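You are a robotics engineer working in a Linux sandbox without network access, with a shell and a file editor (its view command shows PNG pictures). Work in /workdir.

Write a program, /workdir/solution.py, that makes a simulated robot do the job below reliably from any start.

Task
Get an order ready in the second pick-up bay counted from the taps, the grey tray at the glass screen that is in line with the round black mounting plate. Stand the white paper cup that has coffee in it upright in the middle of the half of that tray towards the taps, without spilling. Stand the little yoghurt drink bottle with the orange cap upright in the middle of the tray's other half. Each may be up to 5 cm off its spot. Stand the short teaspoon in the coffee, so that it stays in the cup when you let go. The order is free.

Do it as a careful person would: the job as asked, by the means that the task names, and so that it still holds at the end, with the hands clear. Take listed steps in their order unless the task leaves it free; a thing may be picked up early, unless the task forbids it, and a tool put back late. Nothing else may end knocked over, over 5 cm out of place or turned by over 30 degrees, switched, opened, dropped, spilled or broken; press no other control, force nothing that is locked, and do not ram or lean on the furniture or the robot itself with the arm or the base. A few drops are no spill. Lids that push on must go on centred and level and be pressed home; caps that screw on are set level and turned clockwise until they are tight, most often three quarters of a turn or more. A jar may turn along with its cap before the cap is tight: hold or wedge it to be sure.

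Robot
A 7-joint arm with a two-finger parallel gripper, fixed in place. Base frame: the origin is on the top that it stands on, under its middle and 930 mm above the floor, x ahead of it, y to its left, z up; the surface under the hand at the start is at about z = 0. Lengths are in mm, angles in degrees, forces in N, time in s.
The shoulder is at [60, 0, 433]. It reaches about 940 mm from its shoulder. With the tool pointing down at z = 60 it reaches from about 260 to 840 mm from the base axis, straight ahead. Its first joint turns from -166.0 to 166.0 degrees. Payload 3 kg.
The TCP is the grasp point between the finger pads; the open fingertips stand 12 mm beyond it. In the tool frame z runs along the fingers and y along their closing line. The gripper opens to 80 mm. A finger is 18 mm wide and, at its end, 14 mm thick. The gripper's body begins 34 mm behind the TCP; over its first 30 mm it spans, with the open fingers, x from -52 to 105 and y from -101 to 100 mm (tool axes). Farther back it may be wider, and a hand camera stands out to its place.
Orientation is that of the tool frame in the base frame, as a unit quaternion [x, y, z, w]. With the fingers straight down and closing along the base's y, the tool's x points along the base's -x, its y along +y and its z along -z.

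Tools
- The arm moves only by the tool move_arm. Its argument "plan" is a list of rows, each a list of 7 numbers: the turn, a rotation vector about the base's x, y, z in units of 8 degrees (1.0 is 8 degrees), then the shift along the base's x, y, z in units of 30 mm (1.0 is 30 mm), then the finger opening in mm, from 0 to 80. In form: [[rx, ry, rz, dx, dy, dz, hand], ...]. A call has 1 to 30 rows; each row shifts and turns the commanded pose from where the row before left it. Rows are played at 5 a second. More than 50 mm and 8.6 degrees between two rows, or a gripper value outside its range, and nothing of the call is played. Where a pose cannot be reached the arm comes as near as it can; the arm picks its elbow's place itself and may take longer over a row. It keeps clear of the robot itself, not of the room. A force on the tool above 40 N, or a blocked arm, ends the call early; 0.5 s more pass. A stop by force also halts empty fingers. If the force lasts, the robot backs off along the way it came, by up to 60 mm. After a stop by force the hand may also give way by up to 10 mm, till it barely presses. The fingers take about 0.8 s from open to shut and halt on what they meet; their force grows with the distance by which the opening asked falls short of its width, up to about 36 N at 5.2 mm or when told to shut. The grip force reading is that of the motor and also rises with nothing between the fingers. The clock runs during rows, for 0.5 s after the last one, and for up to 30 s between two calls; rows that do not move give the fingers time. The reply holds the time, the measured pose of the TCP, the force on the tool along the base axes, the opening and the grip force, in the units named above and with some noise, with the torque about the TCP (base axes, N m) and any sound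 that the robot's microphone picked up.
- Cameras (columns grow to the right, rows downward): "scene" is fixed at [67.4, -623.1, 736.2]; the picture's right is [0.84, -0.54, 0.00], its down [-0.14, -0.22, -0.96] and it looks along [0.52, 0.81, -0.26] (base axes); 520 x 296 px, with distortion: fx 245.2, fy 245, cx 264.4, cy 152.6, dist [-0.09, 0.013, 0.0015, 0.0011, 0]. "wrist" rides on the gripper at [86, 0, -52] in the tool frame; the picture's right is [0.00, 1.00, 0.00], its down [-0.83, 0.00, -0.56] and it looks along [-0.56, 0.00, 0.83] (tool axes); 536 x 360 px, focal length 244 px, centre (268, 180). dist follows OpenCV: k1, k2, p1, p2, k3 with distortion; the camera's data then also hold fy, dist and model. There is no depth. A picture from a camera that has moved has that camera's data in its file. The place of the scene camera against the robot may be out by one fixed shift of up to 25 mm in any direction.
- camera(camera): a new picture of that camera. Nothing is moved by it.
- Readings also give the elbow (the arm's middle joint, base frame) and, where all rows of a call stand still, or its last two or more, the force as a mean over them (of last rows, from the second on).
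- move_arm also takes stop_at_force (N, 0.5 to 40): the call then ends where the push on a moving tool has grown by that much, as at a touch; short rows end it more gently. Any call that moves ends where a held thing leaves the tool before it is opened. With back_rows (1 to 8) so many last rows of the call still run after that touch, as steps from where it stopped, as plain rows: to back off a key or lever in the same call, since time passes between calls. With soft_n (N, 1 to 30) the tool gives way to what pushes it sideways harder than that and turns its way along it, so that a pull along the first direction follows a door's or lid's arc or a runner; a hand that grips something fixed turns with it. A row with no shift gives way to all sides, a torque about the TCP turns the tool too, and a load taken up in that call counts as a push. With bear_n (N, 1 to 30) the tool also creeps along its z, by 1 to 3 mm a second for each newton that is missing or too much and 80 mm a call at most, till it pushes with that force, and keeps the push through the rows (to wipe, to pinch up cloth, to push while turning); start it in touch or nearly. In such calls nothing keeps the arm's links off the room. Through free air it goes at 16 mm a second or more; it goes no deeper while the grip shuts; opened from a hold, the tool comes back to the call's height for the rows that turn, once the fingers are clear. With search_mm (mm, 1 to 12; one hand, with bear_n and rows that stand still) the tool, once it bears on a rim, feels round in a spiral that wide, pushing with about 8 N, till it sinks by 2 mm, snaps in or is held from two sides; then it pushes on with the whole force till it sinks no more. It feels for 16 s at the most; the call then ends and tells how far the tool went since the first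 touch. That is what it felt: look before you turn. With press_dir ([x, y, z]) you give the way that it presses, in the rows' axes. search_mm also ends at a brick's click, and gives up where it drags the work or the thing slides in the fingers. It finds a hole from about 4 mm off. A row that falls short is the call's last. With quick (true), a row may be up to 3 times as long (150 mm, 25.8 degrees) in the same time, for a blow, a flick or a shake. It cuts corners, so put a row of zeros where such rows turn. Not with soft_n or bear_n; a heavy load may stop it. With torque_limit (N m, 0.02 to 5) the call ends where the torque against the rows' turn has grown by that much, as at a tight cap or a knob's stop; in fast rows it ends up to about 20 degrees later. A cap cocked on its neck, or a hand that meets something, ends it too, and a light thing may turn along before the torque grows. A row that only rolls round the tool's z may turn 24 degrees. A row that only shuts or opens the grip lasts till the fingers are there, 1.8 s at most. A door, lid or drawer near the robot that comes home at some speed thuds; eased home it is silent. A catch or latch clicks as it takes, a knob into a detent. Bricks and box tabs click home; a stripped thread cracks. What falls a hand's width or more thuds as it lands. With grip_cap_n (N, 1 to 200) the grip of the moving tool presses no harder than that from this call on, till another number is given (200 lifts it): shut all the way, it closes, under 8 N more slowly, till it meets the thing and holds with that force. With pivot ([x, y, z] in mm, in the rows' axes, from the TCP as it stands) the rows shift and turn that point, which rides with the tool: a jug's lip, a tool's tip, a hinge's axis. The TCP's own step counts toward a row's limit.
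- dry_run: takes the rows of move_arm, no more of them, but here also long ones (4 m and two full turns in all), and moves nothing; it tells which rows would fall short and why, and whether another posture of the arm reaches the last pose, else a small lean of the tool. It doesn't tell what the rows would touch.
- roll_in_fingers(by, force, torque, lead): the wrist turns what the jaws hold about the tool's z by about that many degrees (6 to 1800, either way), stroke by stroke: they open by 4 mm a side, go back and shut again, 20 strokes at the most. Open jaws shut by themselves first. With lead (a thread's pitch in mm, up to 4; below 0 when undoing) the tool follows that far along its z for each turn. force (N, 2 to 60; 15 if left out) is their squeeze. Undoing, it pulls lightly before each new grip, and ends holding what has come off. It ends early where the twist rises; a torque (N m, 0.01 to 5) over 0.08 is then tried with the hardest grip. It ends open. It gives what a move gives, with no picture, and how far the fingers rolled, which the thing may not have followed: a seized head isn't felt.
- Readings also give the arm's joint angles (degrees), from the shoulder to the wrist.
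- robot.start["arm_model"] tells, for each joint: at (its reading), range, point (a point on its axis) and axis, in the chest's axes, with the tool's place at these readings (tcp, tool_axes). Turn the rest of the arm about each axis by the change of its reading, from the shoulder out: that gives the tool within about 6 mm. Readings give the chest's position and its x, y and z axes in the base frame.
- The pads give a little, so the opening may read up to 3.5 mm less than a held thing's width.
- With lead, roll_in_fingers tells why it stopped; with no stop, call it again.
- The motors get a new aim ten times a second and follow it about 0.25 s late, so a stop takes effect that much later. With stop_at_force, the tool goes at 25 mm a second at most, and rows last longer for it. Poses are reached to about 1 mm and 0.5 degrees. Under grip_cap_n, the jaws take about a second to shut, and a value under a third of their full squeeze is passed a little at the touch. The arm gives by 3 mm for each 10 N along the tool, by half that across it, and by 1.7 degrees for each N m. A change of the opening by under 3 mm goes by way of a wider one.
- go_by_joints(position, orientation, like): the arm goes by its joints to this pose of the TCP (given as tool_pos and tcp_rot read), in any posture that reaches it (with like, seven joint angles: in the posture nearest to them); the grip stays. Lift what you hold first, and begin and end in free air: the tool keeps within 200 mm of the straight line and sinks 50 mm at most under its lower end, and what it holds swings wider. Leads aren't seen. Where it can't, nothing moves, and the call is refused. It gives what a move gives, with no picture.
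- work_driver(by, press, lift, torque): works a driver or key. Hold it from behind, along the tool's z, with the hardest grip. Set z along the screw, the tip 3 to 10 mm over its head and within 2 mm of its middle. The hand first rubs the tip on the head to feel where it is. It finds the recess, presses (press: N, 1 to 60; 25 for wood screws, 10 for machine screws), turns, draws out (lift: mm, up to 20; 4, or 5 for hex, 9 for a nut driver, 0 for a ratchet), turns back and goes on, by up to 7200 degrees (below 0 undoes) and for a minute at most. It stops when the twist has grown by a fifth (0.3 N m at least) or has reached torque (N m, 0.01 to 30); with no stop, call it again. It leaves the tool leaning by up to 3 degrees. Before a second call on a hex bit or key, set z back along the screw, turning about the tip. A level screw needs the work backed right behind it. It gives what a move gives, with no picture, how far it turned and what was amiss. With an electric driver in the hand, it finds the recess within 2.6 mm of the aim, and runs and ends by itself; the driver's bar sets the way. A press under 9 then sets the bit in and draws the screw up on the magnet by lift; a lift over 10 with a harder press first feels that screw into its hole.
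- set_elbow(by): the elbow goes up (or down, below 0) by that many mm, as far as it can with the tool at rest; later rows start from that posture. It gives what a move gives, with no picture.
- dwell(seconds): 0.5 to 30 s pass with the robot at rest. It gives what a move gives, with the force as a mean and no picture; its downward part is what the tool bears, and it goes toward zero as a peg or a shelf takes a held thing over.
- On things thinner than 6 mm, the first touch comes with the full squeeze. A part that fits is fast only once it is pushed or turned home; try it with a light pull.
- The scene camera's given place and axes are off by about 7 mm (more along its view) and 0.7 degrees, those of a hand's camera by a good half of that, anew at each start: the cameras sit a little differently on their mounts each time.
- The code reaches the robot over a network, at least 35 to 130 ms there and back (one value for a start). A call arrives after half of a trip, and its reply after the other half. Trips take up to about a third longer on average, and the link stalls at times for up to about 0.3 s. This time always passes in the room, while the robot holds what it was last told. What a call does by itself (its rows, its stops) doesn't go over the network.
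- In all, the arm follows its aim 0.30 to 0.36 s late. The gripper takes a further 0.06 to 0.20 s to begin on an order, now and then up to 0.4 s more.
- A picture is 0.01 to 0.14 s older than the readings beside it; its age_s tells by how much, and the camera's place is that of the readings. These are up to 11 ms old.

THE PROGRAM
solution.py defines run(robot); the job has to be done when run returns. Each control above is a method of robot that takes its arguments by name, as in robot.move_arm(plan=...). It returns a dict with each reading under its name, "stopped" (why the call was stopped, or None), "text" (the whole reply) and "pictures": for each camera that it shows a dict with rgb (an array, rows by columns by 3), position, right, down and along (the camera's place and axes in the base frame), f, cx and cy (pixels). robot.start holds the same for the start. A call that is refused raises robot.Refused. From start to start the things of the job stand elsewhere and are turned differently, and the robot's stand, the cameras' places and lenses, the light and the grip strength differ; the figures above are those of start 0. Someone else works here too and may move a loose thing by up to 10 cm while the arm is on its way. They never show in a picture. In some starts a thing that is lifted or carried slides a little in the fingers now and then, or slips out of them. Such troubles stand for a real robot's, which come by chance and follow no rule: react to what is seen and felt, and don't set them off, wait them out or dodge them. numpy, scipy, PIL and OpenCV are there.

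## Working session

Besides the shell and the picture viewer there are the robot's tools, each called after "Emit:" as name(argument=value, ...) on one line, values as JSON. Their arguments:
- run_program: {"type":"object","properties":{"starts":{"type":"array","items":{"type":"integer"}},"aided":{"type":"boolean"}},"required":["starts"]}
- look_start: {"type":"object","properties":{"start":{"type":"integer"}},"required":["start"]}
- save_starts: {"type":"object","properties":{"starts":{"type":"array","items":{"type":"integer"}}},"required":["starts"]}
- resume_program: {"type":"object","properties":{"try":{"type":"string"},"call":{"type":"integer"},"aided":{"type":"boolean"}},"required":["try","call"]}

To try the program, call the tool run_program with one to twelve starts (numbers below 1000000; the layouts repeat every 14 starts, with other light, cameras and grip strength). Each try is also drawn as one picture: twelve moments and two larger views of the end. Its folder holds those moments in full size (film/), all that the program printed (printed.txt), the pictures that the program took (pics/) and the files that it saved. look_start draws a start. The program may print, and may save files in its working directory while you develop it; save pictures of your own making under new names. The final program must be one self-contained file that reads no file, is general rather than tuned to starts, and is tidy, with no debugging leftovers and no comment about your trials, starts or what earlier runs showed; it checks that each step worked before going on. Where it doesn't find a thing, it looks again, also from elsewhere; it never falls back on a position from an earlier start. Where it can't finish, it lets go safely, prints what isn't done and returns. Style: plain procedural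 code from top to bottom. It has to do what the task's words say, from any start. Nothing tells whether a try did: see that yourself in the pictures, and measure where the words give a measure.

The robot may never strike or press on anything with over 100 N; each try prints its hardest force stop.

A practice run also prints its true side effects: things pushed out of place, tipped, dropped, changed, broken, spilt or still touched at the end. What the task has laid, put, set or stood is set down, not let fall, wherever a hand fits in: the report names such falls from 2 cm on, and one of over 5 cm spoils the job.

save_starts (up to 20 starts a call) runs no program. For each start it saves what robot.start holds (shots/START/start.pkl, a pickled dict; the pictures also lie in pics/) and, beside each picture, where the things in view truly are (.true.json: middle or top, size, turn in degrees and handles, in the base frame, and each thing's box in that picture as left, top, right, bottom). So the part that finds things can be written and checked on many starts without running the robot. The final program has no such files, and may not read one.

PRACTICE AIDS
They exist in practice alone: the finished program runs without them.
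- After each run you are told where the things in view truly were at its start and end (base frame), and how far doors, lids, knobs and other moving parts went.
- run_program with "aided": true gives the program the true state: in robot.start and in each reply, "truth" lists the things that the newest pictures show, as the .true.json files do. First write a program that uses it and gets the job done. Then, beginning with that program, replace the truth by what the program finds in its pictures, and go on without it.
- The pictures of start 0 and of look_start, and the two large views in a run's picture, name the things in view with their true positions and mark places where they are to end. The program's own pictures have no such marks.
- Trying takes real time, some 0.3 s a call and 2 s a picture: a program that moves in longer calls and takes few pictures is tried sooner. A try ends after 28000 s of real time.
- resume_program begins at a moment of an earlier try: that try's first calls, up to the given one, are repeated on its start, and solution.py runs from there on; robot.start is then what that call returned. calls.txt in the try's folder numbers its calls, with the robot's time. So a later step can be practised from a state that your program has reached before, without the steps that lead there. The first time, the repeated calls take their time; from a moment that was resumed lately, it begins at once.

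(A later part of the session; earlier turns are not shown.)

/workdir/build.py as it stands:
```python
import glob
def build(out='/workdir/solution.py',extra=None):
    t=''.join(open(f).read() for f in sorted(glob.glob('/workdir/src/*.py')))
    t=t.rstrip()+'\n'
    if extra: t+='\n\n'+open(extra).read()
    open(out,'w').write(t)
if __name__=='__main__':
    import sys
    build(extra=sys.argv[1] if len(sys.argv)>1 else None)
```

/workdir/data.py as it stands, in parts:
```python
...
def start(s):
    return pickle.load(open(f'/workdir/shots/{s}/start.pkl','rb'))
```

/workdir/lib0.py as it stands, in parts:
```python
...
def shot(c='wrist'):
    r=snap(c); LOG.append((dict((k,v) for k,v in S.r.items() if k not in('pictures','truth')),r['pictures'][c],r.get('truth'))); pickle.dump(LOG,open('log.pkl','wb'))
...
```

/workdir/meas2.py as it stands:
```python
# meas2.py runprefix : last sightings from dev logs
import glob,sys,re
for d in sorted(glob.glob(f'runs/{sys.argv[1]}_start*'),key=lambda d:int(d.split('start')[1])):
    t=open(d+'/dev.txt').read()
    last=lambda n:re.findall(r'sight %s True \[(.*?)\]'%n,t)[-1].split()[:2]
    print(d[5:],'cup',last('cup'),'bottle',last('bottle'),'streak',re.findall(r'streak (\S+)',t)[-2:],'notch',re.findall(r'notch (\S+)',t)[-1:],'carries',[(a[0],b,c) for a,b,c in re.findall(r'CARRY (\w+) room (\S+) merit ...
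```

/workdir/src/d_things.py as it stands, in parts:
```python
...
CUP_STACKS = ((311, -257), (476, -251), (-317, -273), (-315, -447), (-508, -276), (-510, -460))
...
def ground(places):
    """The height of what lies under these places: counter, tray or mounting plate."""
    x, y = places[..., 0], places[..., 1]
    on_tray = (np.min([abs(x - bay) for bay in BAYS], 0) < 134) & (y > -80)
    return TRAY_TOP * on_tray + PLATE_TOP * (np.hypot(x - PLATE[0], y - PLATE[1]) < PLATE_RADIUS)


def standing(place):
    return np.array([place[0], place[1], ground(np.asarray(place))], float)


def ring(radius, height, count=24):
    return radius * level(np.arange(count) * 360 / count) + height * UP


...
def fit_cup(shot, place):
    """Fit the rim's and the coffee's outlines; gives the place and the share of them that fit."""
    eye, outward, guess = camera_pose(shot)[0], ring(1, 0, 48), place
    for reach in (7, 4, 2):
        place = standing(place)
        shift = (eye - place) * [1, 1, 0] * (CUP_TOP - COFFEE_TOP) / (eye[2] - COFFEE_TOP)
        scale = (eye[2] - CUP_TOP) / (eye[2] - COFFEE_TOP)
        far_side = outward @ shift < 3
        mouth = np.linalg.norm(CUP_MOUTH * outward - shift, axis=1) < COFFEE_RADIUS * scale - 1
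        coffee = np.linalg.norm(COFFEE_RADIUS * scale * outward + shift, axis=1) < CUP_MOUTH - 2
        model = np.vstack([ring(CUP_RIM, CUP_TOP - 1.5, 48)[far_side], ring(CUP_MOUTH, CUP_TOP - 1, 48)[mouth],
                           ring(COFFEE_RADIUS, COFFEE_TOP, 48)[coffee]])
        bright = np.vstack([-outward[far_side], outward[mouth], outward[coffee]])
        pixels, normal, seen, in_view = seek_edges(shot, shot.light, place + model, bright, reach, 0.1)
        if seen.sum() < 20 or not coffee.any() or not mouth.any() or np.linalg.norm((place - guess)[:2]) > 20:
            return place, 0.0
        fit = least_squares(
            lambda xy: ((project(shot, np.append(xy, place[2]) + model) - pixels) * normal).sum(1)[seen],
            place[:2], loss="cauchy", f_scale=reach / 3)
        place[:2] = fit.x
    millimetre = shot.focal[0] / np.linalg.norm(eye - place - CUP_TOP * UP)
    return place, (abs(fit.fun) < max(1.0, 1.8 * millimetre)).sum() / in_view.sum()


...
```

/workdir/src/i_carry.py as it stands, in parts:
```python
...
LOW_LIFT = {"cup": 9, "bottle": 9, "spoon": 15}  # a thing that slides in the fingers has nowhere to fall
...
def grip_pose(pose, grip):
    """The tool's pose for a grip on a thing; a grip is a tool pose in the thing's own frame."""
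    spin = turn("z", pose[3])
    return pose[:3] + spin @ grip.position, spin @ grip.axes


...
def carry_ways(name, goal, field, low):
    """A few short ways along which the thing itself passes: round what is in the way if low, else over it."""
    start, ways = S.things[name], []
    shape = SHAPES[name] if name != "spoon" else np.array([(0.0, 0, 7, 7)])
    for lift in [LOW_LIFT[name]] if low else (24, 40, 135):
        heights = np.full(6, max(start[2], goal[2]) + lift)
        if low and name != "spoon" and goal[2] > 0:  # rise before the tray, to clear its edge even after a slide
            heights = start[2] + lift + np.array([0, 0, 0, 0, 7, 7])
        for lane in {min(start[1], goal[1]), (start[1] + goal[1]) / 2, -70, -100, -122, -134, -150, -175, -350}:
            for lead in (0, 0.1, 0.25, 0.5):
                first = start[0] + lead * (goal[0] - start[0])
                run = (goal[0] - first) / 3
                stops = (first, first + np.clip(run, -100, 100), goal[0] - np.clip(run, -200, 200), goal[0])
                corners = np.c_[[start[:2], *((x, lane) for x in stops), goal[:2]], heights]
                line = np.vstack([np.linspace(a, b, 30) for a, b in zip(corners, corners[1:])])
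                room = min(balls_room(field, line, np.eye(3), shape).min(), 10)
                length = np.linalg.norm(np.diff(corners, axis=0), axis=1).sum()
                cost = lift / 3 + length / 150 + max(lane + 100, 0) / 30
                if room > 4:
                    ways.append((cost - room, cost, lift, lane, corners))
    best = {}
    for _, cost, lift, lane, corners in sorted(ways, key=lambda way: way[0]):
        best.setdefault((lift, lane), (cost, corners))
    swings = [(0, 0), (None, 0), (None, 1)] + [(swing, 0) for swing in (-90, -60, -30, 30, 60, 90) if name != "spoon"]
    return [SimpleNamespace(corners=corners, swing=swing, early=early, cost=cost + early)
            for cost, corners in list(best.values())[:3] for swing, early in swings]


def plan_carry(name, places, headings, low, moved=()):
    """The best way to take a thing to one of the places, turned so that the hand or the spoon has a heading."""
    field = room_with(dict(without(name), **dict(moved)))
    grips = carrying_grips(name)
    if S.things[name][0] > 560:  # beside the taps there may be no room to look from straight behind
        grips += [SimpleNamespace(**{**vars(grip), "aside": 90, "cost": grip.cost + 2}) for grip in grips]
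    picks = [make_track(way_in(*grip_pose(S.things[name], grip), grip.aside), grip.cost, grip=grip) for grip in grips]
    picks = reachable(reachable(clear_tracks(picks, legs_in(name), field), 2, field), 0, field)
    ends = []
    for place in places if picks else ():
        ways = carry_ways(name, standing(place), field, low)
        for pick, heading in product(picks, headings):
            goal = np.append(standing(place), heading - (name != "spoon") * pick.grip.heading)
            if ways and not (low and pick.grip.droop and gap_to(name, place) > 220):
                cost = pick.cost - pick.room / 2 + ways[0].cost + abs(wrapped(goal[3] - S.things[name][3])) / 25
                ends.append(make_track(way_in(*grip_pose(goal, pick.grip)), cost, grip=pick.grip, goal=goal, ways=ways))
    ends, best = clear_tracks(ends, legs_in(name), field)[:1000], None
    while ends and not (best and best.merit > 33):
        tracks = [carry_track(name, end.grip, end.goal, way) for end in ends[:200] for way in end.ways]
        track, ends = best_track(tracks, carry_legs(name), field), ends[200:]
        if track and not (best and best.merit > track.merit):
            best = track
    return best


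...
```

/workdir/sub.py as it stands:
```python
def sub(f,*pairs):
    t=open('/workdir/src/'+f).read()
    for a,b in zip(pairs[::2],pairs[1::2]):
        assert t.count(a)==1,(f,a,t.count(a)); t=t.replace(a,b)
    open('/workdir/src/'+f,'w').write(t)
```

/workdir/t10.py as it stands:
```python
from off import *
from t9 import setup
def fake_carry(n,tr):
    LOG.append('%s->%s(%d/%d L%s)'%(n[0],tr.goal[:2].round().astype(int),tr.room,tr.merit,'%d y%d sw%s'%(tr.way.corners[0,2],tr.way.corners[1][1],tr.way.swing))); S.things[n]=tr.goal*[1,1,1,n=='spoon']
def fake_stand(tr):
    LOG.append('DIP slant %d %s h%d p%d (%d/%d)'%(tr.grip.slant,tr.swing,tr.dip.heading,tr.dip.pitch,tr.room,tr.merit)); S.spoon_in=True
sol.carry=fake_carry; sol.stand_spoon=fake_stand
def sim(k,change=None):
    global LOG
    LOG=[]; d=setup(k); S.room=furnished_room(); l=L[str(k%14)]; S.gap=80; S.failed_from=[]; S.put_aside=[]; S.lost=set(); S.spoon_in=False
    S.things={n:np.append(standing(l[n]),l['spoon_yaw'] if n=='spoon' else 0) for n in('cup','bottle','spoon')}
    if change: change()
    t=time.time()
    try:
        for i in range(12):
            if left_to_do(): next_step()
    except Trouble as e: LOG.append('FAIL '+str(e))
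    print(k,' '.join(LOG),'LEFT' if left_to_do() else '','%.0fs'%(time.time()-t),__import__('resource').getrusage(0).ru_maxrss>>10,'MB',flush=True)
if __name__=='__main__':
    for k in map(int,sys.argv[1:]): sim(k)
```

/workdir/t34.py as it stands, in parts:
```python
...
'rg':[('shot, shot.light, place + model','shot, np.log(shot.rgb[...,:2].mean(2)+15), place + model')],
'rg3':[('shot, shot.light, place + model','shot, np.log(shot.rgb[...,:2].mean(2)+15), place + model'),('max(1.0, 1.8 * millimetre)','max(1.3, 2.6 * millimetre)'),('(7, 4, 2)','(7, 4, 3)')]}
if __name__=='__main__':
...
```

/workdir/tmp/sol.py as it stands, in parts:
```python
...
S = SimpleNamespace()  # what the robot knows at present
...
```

```bash
cd /workdir; python3 - <<'E'
from sub import sub
sub('d_things.py','''    for reach in (7, 4, 2):
        place = standing(place)''','''    white = np.log(shot.rgb[..., :2].mean(2) + 15)  # without the bays' blue light
    for reach in (7, 4, 3):
        place = standing(place)''','shot, shot.light, place + model','shot, white, place + model',
'''    millimetre = shot''','''    if np.linalg.norm(place[:2] - CUP_STACKS, axis=1).min() < 105:
        return place, 0.0
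    millimetre = shot''','max(1.0, 1.8 * millimetre)','max(1.3, 2.6 * millimetre)')
sub('i_carry.py','''    for lift in [LOW_LIFT[name]] if low else (24, 40, 135):
        heights = np.full(6, max(start[2], goal[2]) + lift)
        if low and name != "spoon" and goal[2] > 0:  # rise before the tray, to clear its edge even after a slide
            heights = start[2] + lift + np.array([0, 0, 0, 0, 7, 7])
''','''    rest = ground(start[:3] + ring(26, 0)).max()
    for lift in [LOW_LIFT[name]] if low else (24, 40, 135):
        heights = np.full(6, max(rest, goal[2]) + lift)
        if low and name != "spoon" and goal[2] > 0:  # rise before the tray, to clear its edge even after a slide
            heights = np.maximum(rest + lift, lift + np.array([0, 0, 0, 0, 7, 7]))
''','''    if S.things[name][0] > 560:''','''    if name == "spoon":  # the fingers feel for what the spoon lies on
        for grip in grips:
            under = ground(grip_pose(S.things[name], grip)[0] + ring(6, 0))
            grip.cost += 15 * (under.min() < S.things[name][2])
    if S.things[name][0] > 560:''')
E
grep -n "heights = " -B3 -A3 src/i_carry.py | head -30
```

```text
94-    shape = SHAPES[name] if name != "spoon" else np.array([(0.0, 0, 7, 7)])
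95-    rest = ground(start[:3] + ring(26, 0)).max()
96-    for lift in [LOW_LIFT[name]] if low else (24, 40, 135):
97:        heights = np.full(6, max(rest, goal[2]) + lift)
98-        if low and name != "spoon" and goal[2] > 0:  # rise before the tray, to clear its edge even after a slide
99:            heights = np.maximum(rest + lift, lift + np.array([0, 0, 0, 0, 7, 7]))
100-        for lane in {min(start[1], goal[1]), (start[1] + goal[1]) / 2, -70, -100, -122, -134, -150, -175, -350}:
101-            for lead in (0, 0.1, 0.25, 0.5):
102-                first = start[0] + lead * (goal[0] - start[0])
```

```bash
cd /workdir; cat > t36.py <<'E'
from t10 import *
def ch(k,name,p):
    def f():
        if name=='cup': S.things['bottle']=np.array([-54,-20,4,0.])
        S.things['spoon']=np.array([-84,-249,16,301.]); S.things[name]=np.append(standing(np.array(p,float)),0)
    return f
for k,name,p in eval(sys.argv[1]):
    print(name,p,end=' '); sim(k,ch(k,name,p))
E
(timeout 500 python3 t36.py "[(0,'cup',(527,-89)),(0,'cup',(520,-50)),(1,'cup',(556,-70)),(7,'cup',(690,-80)),(0,'cup',(60,-85))]" > tmp/o1 2>&1 &  sleep 3; timeout 500 python3 t36.py "[(9,'cup',(420,-134)),(9,'cup',(130,-134)),(10,'cup',(390,-134)),(13,'bottle',(400,-122)),(13,'bottle',(-54,-85))]" > tmp/o2 2>&1; wait); cat tmp/o1 tmp/o2
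```

```text
cup (527, -89) 0 c->[ 450 -130](18/41 L13 y-130 swNone) c->[ 52 -22](18/36 L9 y-134 sw0) DIP slant 34 (0, -190, 135) h90 p43 (18/35)  9s 215 MB
cup (520, -50) 0 c->[ 540 -130](18/42 L13 y-130 swNone) c->[ 52 -22](12/31 L9 y-134 sw0) DIP slant 34 (0, -190, 135) h90 p43 (18/35)  10s 220 MB
cup (556, -70) 1 c->[ 540 -130](18/42 L13 y-122 swNone) c->[ 52 -22](12/31 L9 y-134 sw0) DIP slant 29 (0, -190, 135) h90 p47 (15/35)  10s 220 MB
cup (690, -80) 7 c->[ 52 -22](14/28 L28 y-100 sw0) DIP slant 29 (0, -140, 135) h100 p51 (16/27)  22s 256 MB
cup (60, -85) 0 c->[ 52 -22](18/43 L13 y-100 swNone) DIP slant 34 (0, -140, 135) h90 p43 (18/35)  7s 256 MB
cup (420, -134) 9 c->[ 52 -22](18/37 L9 y-134 sw0) DIP slant 34 (0, -190, 135) h90 p43 (18/35)  5s 194 MB
cup (130, -134) 9 c->[ 52 -22](18/42 L9 y-134 swNone) DIP slant 34 (0, -190, 135) h90 p43 (18/36)  7s 219 MB
cup (390, -134) 10 c->[ 52 -22](18/39 L9 y-134 sw30) s->[  85 -264](18/39 L31 y-263 sw0) DIP slant 39 (0, -190, 135) h90 p39 (16/41)  9s 219 MB
bottle (400, -122) 13 b->[-54 -20](13/28 L9 y-134 sw30) c->[ 52 -22](12/25 L9 y-134 sw-30) DIP slant 29 (0, -140, 135) h90 p47 (15/36)  13s 228 MB
bottle (-54, -85) 13 b->[-54 -20](18/42 L13 y-100 sw0) c->[ 52 -22](12/23 L9 y-134 sw-30) DIP slant 34 (0, -190, 135) h90 p43 (18/35)  17s 240 MB
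```

```bash
cd /workdir; python3 build.py dev.py
```

```text
(no output)
```

Emit:
run_program(starts=[312,313,314,315,316,317,318,319,320,321,322,323])

```text
start 312: the program ran to its end; ended at 465 s after 236 calls; force stops 0; side effects: none; picture: runs/038_start312/film.png
truly, at the start (base frame, mm): large paper cup middle [686.0, 298.0, 55.0], turned -82.0 degrees; second pick-up bay top [471.0, 512.0, 4.0], turned 135.0 degrees; yoghurt drink middle [592.0, 209.0, 52.0], turned 163.0 degrees; teaspoon middle [274.0, 475.0, 7.0], turned -37.0 degrees; small paper cup middle [54.0, 543.0, 79.0], turned 135.0 degrees
truly, at the end (base frame, mm): large paper cup middle [499.0, 460.0, 59.0], turned -39.0 degrees; second pick-up bay top [471.0, 512.0, 4.0], turned 135.0 degrees; yoghurt drink middle [415.0, 535.0, 56.0], turned -106.0 degrees; teaspoon middle [510.0, 476.0, 75.0], turned -126.0 degrees; lid middle [415.0, 535.0, 106.0], turned -106.0 degrees; second hatch shutter middle [533.0, 573.0, 79.0], slid to 0.0 (shut 0.0, open 158.0); clear plastic cup middle [509.0, 110.0, 85.0], turned -135.0 degrees; clear plastic cup middle [509.0, 110.0, 77.0], turned -68.0 degrees; clear plastic cup middle [509.0, 110.0, 69.0], turned 0.0 degrees; clear plastic cup middle [509.0, 110.0, 61.0], turned 67.0 degrees; small paper cup middle [54.0, 543.0, 79.0], turned 135.0 degrees
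truly, parts that move: second hatch shutter slides from 0 (shut) to 158 (open) mm: 0 at the start, 0 to 0 on the way, 0 at the end
Trouble: the cup could not be carried on (stopped in row 6: the force on the tool changed by as much as was asked; the commanded pose now lies on the row's line, as far along as the tool got).
Trouble: the cup slipped out of the fingers.
Trouble: the spoon slipped out of the fingers.
The order is ready.

start 313: the program ran to its end; ended at 280 s after 114 calls; force stops 0; side effects: none; picture: runs/038_start313/film.png
truly, at the start (base frame, mm): large paper cup middle [901.0, -61.0, 55.0], turned -125.0 degrees; second pick-up bay top [436.0, 547.0, 4.0], turned 135.0 degrees; yoghurt drink middle [611.0, 171.0, 52.0], turned -81.0 degrees; teaspoon middle [256.0, 512.0, 7.0], turned 101.0 degrees; clear plastic cup middle [474.0, 146.0, 85.0], turned -135.0 degrees; clear plastic cup middle [474.0, 146.0, 77.0], turned -68.0 degrees; clear plastic cup middle [474.0, 146.0, 69.0], turned 0.0 degrees; clear plastic cup middle [474.0, 146.0, 61.0], turned 67.0 degrees; lid middle [611.0, 171.0, 102.0], turned -81.0 degrees
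truly, at the end (base frame, mm): large paper cup middle [455.0, 498.0, 59.0], turned -72.0 degrees; second pick-up bay top [436.0, 547.0, 4.0], turned 135.0 degrees; yoghurt drink middle [385.0, 572.0, 56.0], turned 169.0 degrees; teaspoon middle [467.0, 516.0, 76.0], turned -123.0 degrees; lid middle [385.0, 572.0, 106.0], turned 169.0 degrees; second hatch shutter middle [498.0, 609.0, 79.0], slid to 0.0 (shut 0.0, open 158.0); clear plastic cup middle [474.0, 146.0, 85.0], turned -135.0 degrees; clear plastic cup middle [474.0, 146.0, 77.0], turned -68.0 degrees; clear plastic cup middle [474.0, 146.0, 69.0], turned 0.0 degrees; clear plastic cup middle [474.0, 146.0, 61.0], turned 67.0 degrees
truly, parts that move: second hatch shutter slides from 0 (shut) to 158 (open) mm: 0 at the start, 0 to 0 on the way, 0 at the end
The order is ready.

start 314: the program ran to its end; ended at 240 s after 104 calls; force stops 0; side effects: none; picture: runs/038_start314/film.png
truly, at the start (base frame, mm): 
truly, at the end (base frame, mm): large paper cup middle [491.0, 461.0, 59.0], turned -171.0 degrees; second pick-up bay top [471.0, 512.0, 4.0], turned 135.0 degrees; yoghurt drink middle [420.0, 536.0, 56.0], turned -46.0 degrees; teaspoon middle [506.0, 472.0, 75.0], turned -138.0 degrees; lid middle [420.0, 536.0, 106.0], turned -46.0 degrees; second hatch shutter middle [533.0, 573.0, 79.0], slid to 0.0 (shut 0.0, open 158.0); clear plastic cup middle [509.0, 110.0, 85.0], turned -135.0 degrees; clear plastic cup middle [509.0, 110.0, 77.0], turned -68.0 degrees; clear plastic cup middle [509.0, 110.0, 69.0], turned 0.0 degrees; clear plastic cup middle [509.0, 110.0, 61.0], turned 67.0 degrees
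truly, parts that move: second hatch shutter slides from 0 (shut) to 158 (open) mm: 0 at the start, 0 to 0 on the way, 0 at the end; third hatch shutter slides from 0 (shut) to 158 (open) mm: 0 at the start, 0 to 0 on the way, 0 at the end
The order is ready.

start 315: the program ran to its end; ended at 316 s after 132 calls; force stops 0; side effects: none; picture: runs/038_start315/film.png
truly, at the start (base frame, mm): 
truly, at the end (base frame, mm): large paper cup middle [277.0, 533.0, 59.0], turned -123.0 degrees; second pick-up bay top [259.0, 582.0, 4.0], turned 135.0 degrees; yoghurt drink middle [204.0, 604.0, 56.0], turned 55.0 degrees; teaspoon middle [287.0, 549.0, 75.0], turned -119.0 degrees; lid middle [204.0, 604.0, 106.0], turned 55.0 degrees; second hatch shutter middle [321.0, 644.0, 79.0], slid to 0.0 (shut 0.0, open 158.0); clear plastic cup middle [297.0, 181.0, 85.0], turned -135.0 degrees; clear plastic cup middle [297.0, 181.0, 77.0], turned -68.0 degrees; clear plastic cup middle [297.0, 181.0, 69.0], turned 0.0 degrees; clear plastic cup middle [297.0, 181.0, 61.0], turned 67.0 degrees
truly, parts that move: second hatch shutter slides from 0 (shut) to 158 (open) mm: 0 at the start, 0 to 0 on the way, 0 at the end; first hatch shutter slides from 0 (shut) to 158 (open) mm: 0 at the start, 0 to 0 on the way, 0 at the end; third hatch shutter slides from 0 (shut) to 158 (open) mm: 0 at the start, 0 to 0 on the way, 0 at the end
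The order is ready.

start 316: the program ran to its end; ended at 280 s after 111 calls; force stops 0; side effects: none; picture: runs/038_start316/film.png
truly, at the start (base frame, mm): large paper cup middle [880.0, -74.0, 55.0], turned -30.0 degrees; second pick-up bay top [471.0, 512.0, 4.0], turned 135.0 degrees; yoghurt drink middle [601.0, 303.0, 52.0], turned -56.0 degrees; teaspoon middle [209.0, 477.0, 7.0], turned -47.0 degrees; lid middle [601.0, 303.0, 102.0], turned -56.0 degrees; clear plastic cup middle [509.0, 110.0, 85.0], turned -135.0 degrees; clear plastic cup middle [509.0, 110.0, 77.0], turned -68.0 degrees; clear plastic cup middle [509.0, 110.0, 69.0], turned 0.0 degrees; clear plastic cup middle [509.0, 110.0, 61.0], turned 67.0 degrees; second hatch shutter middle [533.0, 573.0, 79.0], slid to 0.0 (shut 0.0, open 158.0)
truly, at the end (base frame, mm): large paper cup middle [490.0, 461.0, 59.0], turned 43.0 degrees; second pick-up bay top [471.0, 512.0, 4.0], turned 135.0 degrees; yoghurt drink middle [417.0, 535.0, 56.0], turned -25.0 degrees; teaspoon middle [503.0, 473.0, 75.0], turned -136.0 degrees; lid middle [417.0, 535.0, 106.0], turned -25.0 degrees; second hatch shutter middle [533.0, 573.0, 79.0], slid to 0.0 (shut 0.0, open 158.0); clear plastic cup middle [509.0, 110.0, 85.0], turned -135.0 degrees; clear plastic cup middle [509.0, 110.0, 77.0], turned -68.0 degrees; clear plastic cup middle [509.0, 110.0, 69.0], turned 0.0 degrees; clear plastic cup middle [509.0, 110.0, 61.0], turned 67.0 degrees; small paper cup middle [54.0, 543.0, 79.0], turned 135.0 degrees
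truly, parts that move: second hatch shutter slides from 0 (shut) to 158 (open) mm: 0 at the start, 0 to 0 on the way, 0 at the end; third hatch shutter slides from 0 (shut) to 158 (open) mm: 0 at the start, 0 to 0 on the way, 0 at the end
The order is ready.

start 317: the program ran to its end; ended at 249 s after 111 calls; force stops 0; side effects: none; picture: runs/038_start317/film.png
truly, at the start (base frame, mm): 
truly, at the end (base frame, mm): large paper cup middle [674.0, 30.0, 59.0], turned -106.0 degrees; second pick-up bay top [695.0, 79.0, 4.0], turned 90.0 degrees; yoghurt drink middle [675.0, 133.0, 56.0], turned 63.0 degrees; teaspoon middle [691.0, 32.0, 75.0], turned -178.0 degrees; lid middle [675.0, 133.0, 106.0], turned 63.0 degrees; second hatch shutter middle [782.0, 79.0, 79.0], slid to 0.0 (shut 0.0, open 158.0); clear plastic cup middle [438.0, -232.0, 85.0], turned -180.0 degrees; clear plastic cup middle [438.0, -232.0, 77.0], turned -112.0 degrees; clear plastic cup middle [438.0, -232.0, 69.0], turned -45.0 degrees; clear plastic cup middle [438.0, -232.0, 61.0], turned 23.0 degrees; small paper cup middle [422.0, 396.0, 79.0], turned 90.0 degrees
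truly, parts that move: second hatch shutter slides from 0 (shut) to 158 (open) mm: 0 at the start, 0 to 0 on the way, 0 at the end
The order is ready.

start 318: the program ran to its end; ended at 474 s after 205 calls; force stops 0; side effects: none; picture: runs/038_start318/film.png
truly, at the start (base frame, mm): 
truly, at the end (base frame, mm): 
truly, parts that move: second hatch shutter slides from 0 (shut) to 158 (open) mm: 0 at the start, 0 to 0 on the way, 0 at the end
Trouble: the spoon slipped out of the fingers.
Trouble: the spoon slipped out of the fingers.
Trouble: the spoon slipped out of the fingers.
Trouble: the cup slipped out of the fingers.
Trouble: the cup could not be carried on (stopped in row 4: the force on the tool changed by as much as was asked; the commanded pose now lies on the row's line, as far along as the tool got).
The order is ready.

start 319: the program ran to its end; ended at 289 s after 113 calls; force stops 0; side effects: none; picture: runs/038_start319/film.png
truly, at the start (base frame, mm): large paper cup middle [915.0, -47.0, 55.0], turned -26.0 degrees; second pick-up bay top [471.0, 512.0, 4.0], turned 135.0 degrees; yoghurt drink middle [643.0, 313.0, 52.0], turned -27.0 degrees; teaspoon middle [421.0, 361.0, 9.0], turned -147.0 degrees; second hatch shutter middle [533.0, 573.0, 79.0], slid to 0.0 (shut 0.0, open 158.0)
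truly, at the end (base frame, mm): large paper cup middle [490.0, 461.0, 59.0], turned 26.0 degrees; second pick-up bay top [471.0, 512.0, 4.0], turned 135.0 degrees; yoghurt drink middle [417.0, 536.0, 56.0], turned -17.0 degrees; teaspoon middle [499.0, 477.0, 75.0], turned -123.0 degrees; lid middle [417.0, 536.0, 106.0], turned -17.0 degrees; second hatch shutter middle [533.0, 573.0, 79.0], slid to 0.0 (shut 0.0, open 158.0); clear plastic cup middle [509.0, 110.0, 85.0], turned -135.0 degrees; clear plastic cup middle [509.0, 110.0, 77.0], turned -68.0 degrees; clear plastic cup middle [509.0, 110.0, 69.0], turned 0.0 degrees; clear plastic cup middle [509.0, 110.0, 61.0], turned 67.0 degrees; small paper cup middle [54.0, 543.0, 79.0], turned 135.0 degrees
truly, parts that move: second hatch shutter slides from 0 (shut) to 158 (open) mm: 0 at the start, 0 to 0 on the way, 0 at the end; first hatch shutter slides from 0 (shut) to 158 (open) mm: 0 at the start, 0 to 0 on the way, 0 at the end; third hatch shutter slides from 0 (shut) to 158 (open) mm: 0 at the start, 0 to 0 on the way, 0 at the end
The order is ready.

start 320: the program ran to its end; ended at 312 s after 136 calls; force stops 0; side effects: none; picture: runs/038_start320/film.png
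truly, at the start (base frame, mm): large paper cup middle [743.0, 57.0, 55.0], turned -83.0 degrees; second pick-up bay top [471.0, 512.0, 4.0], turned 135.0 degrees; yoghurt drink middle [711.0, 245.0, 52.0], turned 78.0 degrees; teaspoon middle [585.0, 317.0, 7.0], turned -141.0 degrees; second hatch shutter middle [533.0, 573.0, 79.0], slid to 0.0 (shut 0.0, open 158.0); small paper cup middle [-68.0, 419.0, 79.0], turned -158.0 degrees; clear plastic cup middle [509.0, 110.0, 85.0], turned -135.0 degrees; clear plastic cup middle [509.0, 110.0, 77.0], turned -68.0 degrees
truly, at the end (base frame, mm): large paper cup middle [490.0, 464.0, 59.0], turned -21.0 degrees; second pick-up bay top [471.0, 512.0, 4.0], turned 135.0 degrees; yoghurt drink middle [419.0, 536.0, 56.0], turned 99.0 degrees; teaspoon middle [500.0, 480.0, 75.0], turned -124.0 degrees; lid middle [419.0, 536.0, 106.0], turned 99.0 degrees; second hatch shutter middle [533.0, 573.0, 79.0], slid to 0.0 (shut 0.0, open 158.0); clear plastic cup middle [509.0, 110.0, 85.0], turned -135.0 degrees; clear plastic cup middle [509.0, 110.0, 77.0], turned -68.0 degrees; clear plastic cup middle [509.0, 110.0, 69.0], turned 0.0 degrees; clear plastic cup middle [509.0, 110.0, 61.0], turned 67.0 degrees
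truly, parts that move: second hatch shutter slides from 0 (shut) to 158 (open) mm: 0 at the start, 0 to 0 on the way, 0 at the end; cup drawer slides from 0 (shut) to 360 (open) mm: 0 at the start, 0 to 0 on the way, 0 at the end
The order is ready.

start 321: the program ran to its end; ended at 310 s after 114 calls; force stops 0; side effects: none; picture: runs/038_start321/film.png
truly, at the start (base frame, mm): 
truly, at the end (base frame, mm): large paper cup middle [673.0, 78.0, 59.0], turned 1.0 degrees; second pick-up bay top [695.0, 129.0, 4.0], turned 90.0 degrees; yoghurt drink middle [677.0, 184.0, 56.0], turned -123.0 degrees; teaspoon middle [690.0, 77.0, 75.0], turned -177.0 degrees; lid middle [677.0, 184.0, 106.0], turned -123.0 degrees; second hatch shutter middle [782.0, 129.0, 79.0], slid to 0.0 (shut 0.0, open 158.0); clear plastic cup middle [438.0, -182.0, 85.0], turned -180.0 degrees; clear plastic cup middle [438.0, -182.0, 77.0], turned -112.0 degrees; clear plastic cup middle [438.0, -182.0, 69.0], turned -45.0 degrees; clear plastic cup middle [438.0, -182.0, 61.0], turned 23.0 degrees
truly, parts that move: second hatch shutter slides from 0 (shut) to 158 (open) mm: 0 at the start, 0 to 0 on the way, 0 at the end; third hatch shutter slides from 0 (shut) to 158 (open) mm: 0 at the start, 0 to 0 on the way, 0 at the end
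The order is ready.

start 322: the program ran to its end; ended at 295 s after 133 calls; force stops 0; side effects: none; picture: runs/038_start322/film.png
truly, at the start (base frame, mm): 
truly, at the end (base frame, mm): large paper cup middle [492.0, 460.0, 59.0], turned 40.0 degrees; second pick-up bay top [471.0, 512.0, 4.0], turned 135.0 degrees; yoghurt drink middle [420.0, 537.0, 56.0], turned -114.0 degrees; teaspoon middle [507.0, 471.0, 75.0], turned -136.0 degrees; lid middle [420.0, 537.0, 106.0], turned -114.0 degrees; second hatch shutter middle [533.0, 573.0, 79.0], slid to 0.0 (shut 0.0, open 158.0); clear plastic cup middle [509.0, 110.0, 85.0], turned -135.0 degrees; clear plastic cup middle [509.0, 110.0, 77.0], turned -68.0 degrees; clear plastic cup middle [509.0, 110.0, 69.0], turned 0.0 degrees; clear plastic cup middle [509.0, 110.0, 61.0], turned 67.0 degrees
truly, parts that move: second hatch shutter slides from 0 (shut) to 158 (open) mm: 0 at the start, 0 to 0 on the way, 0 at the end
The order is ready.

start 323: the program ran to its end; ended at 302 s after 134 calls; force stops 0; side effects: none; picture: runs/038_start323/film.png
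truly, at the start (base frame, mm): 
truly, at the end (base frame, mm): large paper cup middle [499.0, -454.0, 59.0], turned -145.0 degrees; second pick-up bay top [547.0, -436.0, 4.0], turned 45.0 degrees; yoghurt drink middle [571.0, -385.0, 56.0], turned 82.0 degrees; teaspoon middle [512.0, -467.0, 75.0], turned 134.0 degrees; lid middle [571.0, -385.0, 106.0], turned 82.0 degrees; second hatch shutter middle [609.0, -498.0, 79.0], slid to 0.0 (shut 0.0, open 158.0); clear plastic cup middle [146.0, -474.0, 85.0], turned 135.0 degrees; clear plastic cup middle [146.0, -474.0, 77.0], turned -158.0 degrees; clear plastic cup middle [146.0, -474.0, 69.0], turned -90.0 degrees; clear plastic cup middle [146.0, -474.0, 61.0], turned -23.0 degrees
truly, parts that move: second hatch shutter slides from 0 (shut) to 158 (open) mm: 0 at the start, 0 to 0 on the way, 0 at the end; third hatch shutter slides from 0 (shut) to 158 (open) mm: 0 at the start, 0 to 0 on the way, 0 at the end
The order is ready.
```

```bash
cd /workdir; ls; ls runs | tail -20; ls runs/038_start318; wc -l src/*.py solution.py
```

```text
brief.sh
build.py
crop.py
data.py
dev.py
e1.py
e2.py
e3.py
e4.py
e5.py
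e6.py
geo.py
kin.py
layouts.json
lib0.py
loadshots.py
meas.py
meas2.py
mkd.py
mkx.py
off.py
pics
runs
sheet.py
shots
solution.py
src
start0
sub.py
t1.py
t10.py
t11.py
t12.py
t13.py
t14.py
t15.py
t16.py
t17.py
t18.py
t19.py
t2.py
t20.py
t21.py
t22.py
t23.py
t24.py
t25.py
t26.py
t27.py
t28.py
t29.py
t3.py
t30.py
t31.py
t32.py
t33.py
t34.py
t35.py
t36.py
t4.py
t5.py
t6.py
t7.py
t8.py
t9.py
t_coarse.py
t_edges.py
t_starts.py
tmp
truths.py
view.py
x1.py
x2.py
x3.py
x4.py
x5.py
x6.py
x7.py
037_start304
037_start305
037_start306
037_start307
037_start308
037_start309
037_start310
037_start311
038_start312
038_start313
038_start314
038_start315
038_start316
038_start317
038_start318
038_start319
038_start320
038_start321
038_start322
038_start323
calls.txt
dev.txt
film
film.png
pics
printed.txt
shots.pkl
solution.py
    64 src/a_head.py
    85 src/b_camera.py
    91 src/c_kiosk.py
   235 src/d_things.py
   166 src/e_room.py
   134 src/f_plan.py
    93 src/g_move.py
   112 src/h_look.py
   243 src/i_carry.py
    99 src/j_spoon.py
   152 src/k_main.py
  1527 solution.py
  3001 total
```

View /workdir/runs/038_start318/film.png

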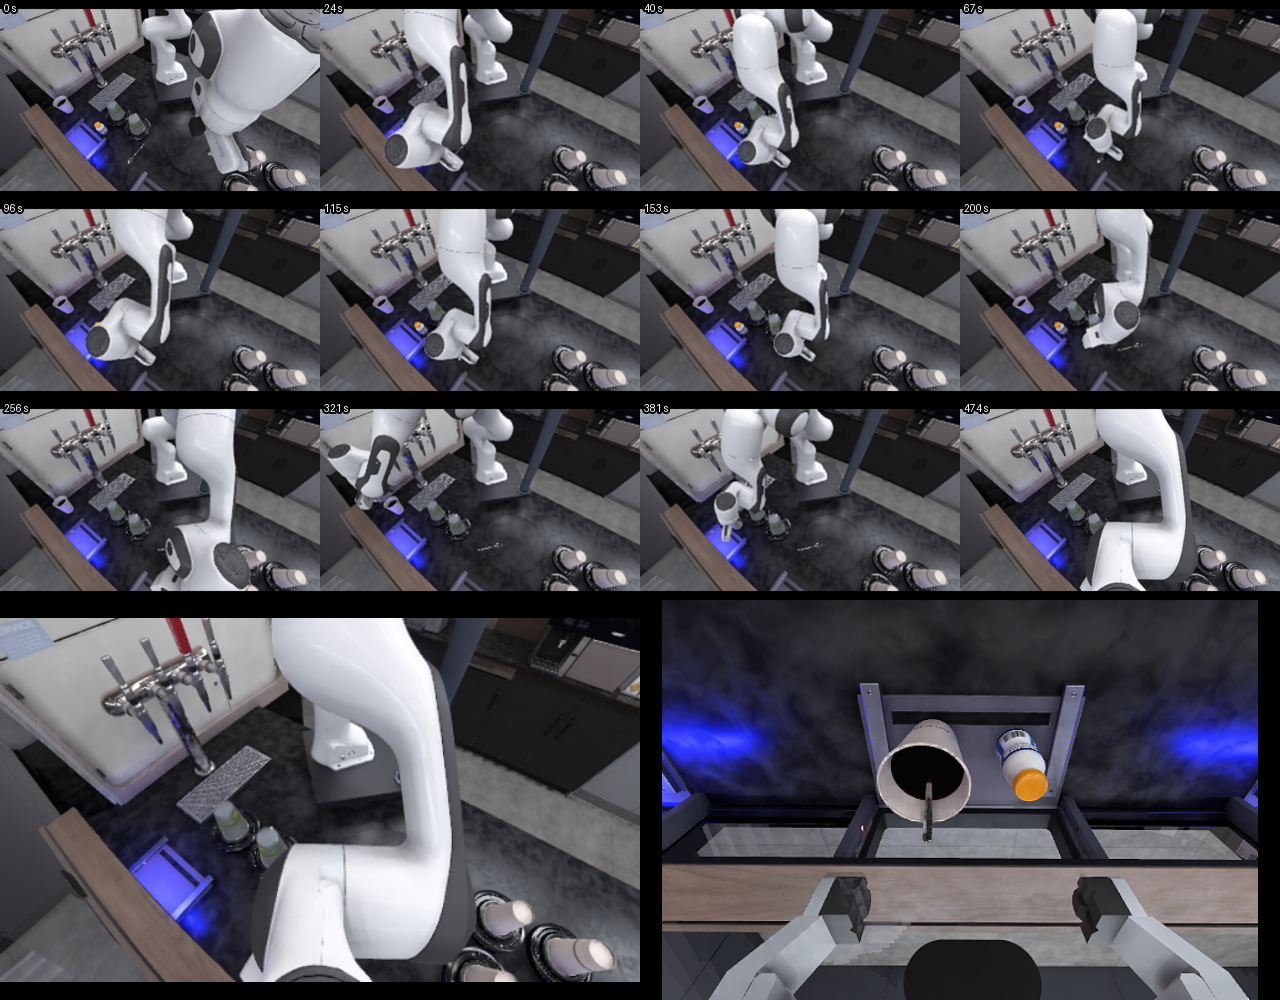

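```bash
cd /workdir; python3 meas2.py 038; cat runs/038_start318/printed.txt; cat build.py; cat meas.py
```

```text
038_start312 cup ['56.', '-16.'] bottle ['-56.', '-23.'] streak ['1.8', '14.9'] notch ['0.13'] carries [('s', '18', '31'), ('b', '11', '9'), ('c', '14', '9'), ('c', '18', '9'), ('c', '18', '9'), ('c', '18', '13')]
038_start313 cup ['48.', '-20.'] bottle ['-55.', '-18.'] streak ['13.4'] notch [] carries [('s', '18', '31'), ('b', '7', '9'), ('c', '8', '9')]
038_start314 cup ['51.', '-23.'] bottle ['-53.', '-21.'] streak ['14.3'] notch [] carries [('s', '18', '31'), ('b', '18', '9'), ('c', '14', '9')]
038_start315 cup ['48.', '-21.'] bottle ['-55.', '-23.'] streak ['15.1'] notch [] carries [('s', '18', '31'), ('b', '4', '9'), ('c', '8', '9'), ('c', '12', '9')]
038_start316 cup ['49.', '-22.'] bottle ['-55.', '-22.'] streak ['15.8'] notch [] carries [('s', '18', '31'), ('b', '18', '9'), ('c', '12', '9')]
038_start317 cup ['48.', '-21.'] bottle ['-55.', '-21.'] streak ['15.6'] notch [] carries [('s', '17', '31'), ('b', '18', '9'), ('c', '14', '9')]
038_start318 cup ['46.', '-23.'] bottle ['-56.', '-21.'] streak ['14.7'] notch [] carries [('s', '18', '31'), ('s', '17', '31'), ('s', '16', '31'), ('s', '16', '31'), ('b', '4', '9'), ('c', '12', '9'), ('c', '12', '9'), ('c', '18', '9')]
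038_start319 cup ['48.', '-22.'] bottle ['-56.', '-21.'] streak ['15.5'] notch [] carries [('s', '18', '31'), ('b', '18', '9'), ('c', '12', '9')]
038_start320 cup ['47.', '-20.'] bottle ['-55.', '-20.'] streak ['15.8'] notch [] carries [('s', '11', '31'), ('b', '18', '9'), ('c', '18', '9'), ('c', '15', '9')]
038_start321 cup ['51.', '-24.'] bottle ['-55.', '-19.'] streak ['14.9'] notch [] carries [('s', '18', '31'), ('b', '10', '13'), ('c', '12', '9')]
038_start322 cup ['51.', '-22.'] bottle ['-54.', '-20.'] streak ['14.7'] notch [] carries [('s', '18', '31'), ('b', '18', '9'), ('c', '10', '13'), ('c', '12', '9')]
038_start323 cup ['46.', '-22.'] bottle ['-54.', '-20.'] streak ['15.5'] notch [] carries [('s', '18', '31'), ('b', '18', '9'), ('c', '4', '13'), ('c', '14', '9')]
Trouble: the spoon slipped out of the fingers.
Trouble: the spoon slipped out of the fingers.
Trouble: the spoon slipped out of the fingers.
Trouble: the cup slipped out of the fingers.
Trouble: the cup could not be carried on (stopped in row 4: the force on the tool changed by as much as was asked; the commanded pose now lies on the row's line, as far along as the tool got).
The order is ready.
import glob
def build(out='/workdir/solution.py',extra=None):
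    t=''.join(open(f).read() for f in sorted(glob.glob('/workdir/src/*.py')))
    t=t.rstrip()+'\n'
    if extra: t+='\n\n'+open(extra).read()
    open(out,'w').write(t)
if __name__=='__main__':
    import sys
    build(extra=sys.argv[1] if len(sys.argv)>1 else None)
import numpy as np
def m(name,tray,yaw,cup,bot,sp):
    a=np.radians(yaw-180); R=np.array([[np.cos(a),np.sin(a)],[-np.sin(a),np.cos(a)]])
    k=lambda p:R@(np.array(p[:2],float)-tray)
    c,b,s=k(cup),k(bot),k(sp)
    print(name,'cup',c.round(),'off %.0f/%.0f'%(np.hypot(*(c-(54,0))),np.hypot(*(c-(67,0)))),'bottle',b.round(),'off %.0f/%.0f'%(np.hypot(*(b+(54,0))),np.hypot(*(b+(67,0)))),'spoon-cup %.0f z %d'%(np.hypot(*(s-c)),sp[2]))
if __name__=='__main__':
    m(98,(471,512),135,(501,454),(419,534),(490,440,72))
    m(99,(547,-436),45,(494,-457),(569,-384),(509,-467,75))
    m(100,(401,582),135,(419,533),(347,606),(431,547,75))
    m(102,(471,512),135,(497,454),(417,537),(510,468,75))
    m(103,(436,547),135,(457,500),(386,571),(470,511,75))
    m(105,(259,582),135,(277,536),(206,605),(294,560,79))
    m(206,(259,724),135,(280,672),(208,746),(294,690,77))
    m(109,(471,512),135,(490,468),(418,536),(500,483,75))
    m(110,(471,512),135,(492,462),(418,537),(483,450,74))
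    m(111,(695,129),90,(673,75),(676,182),(691,74,75))
```

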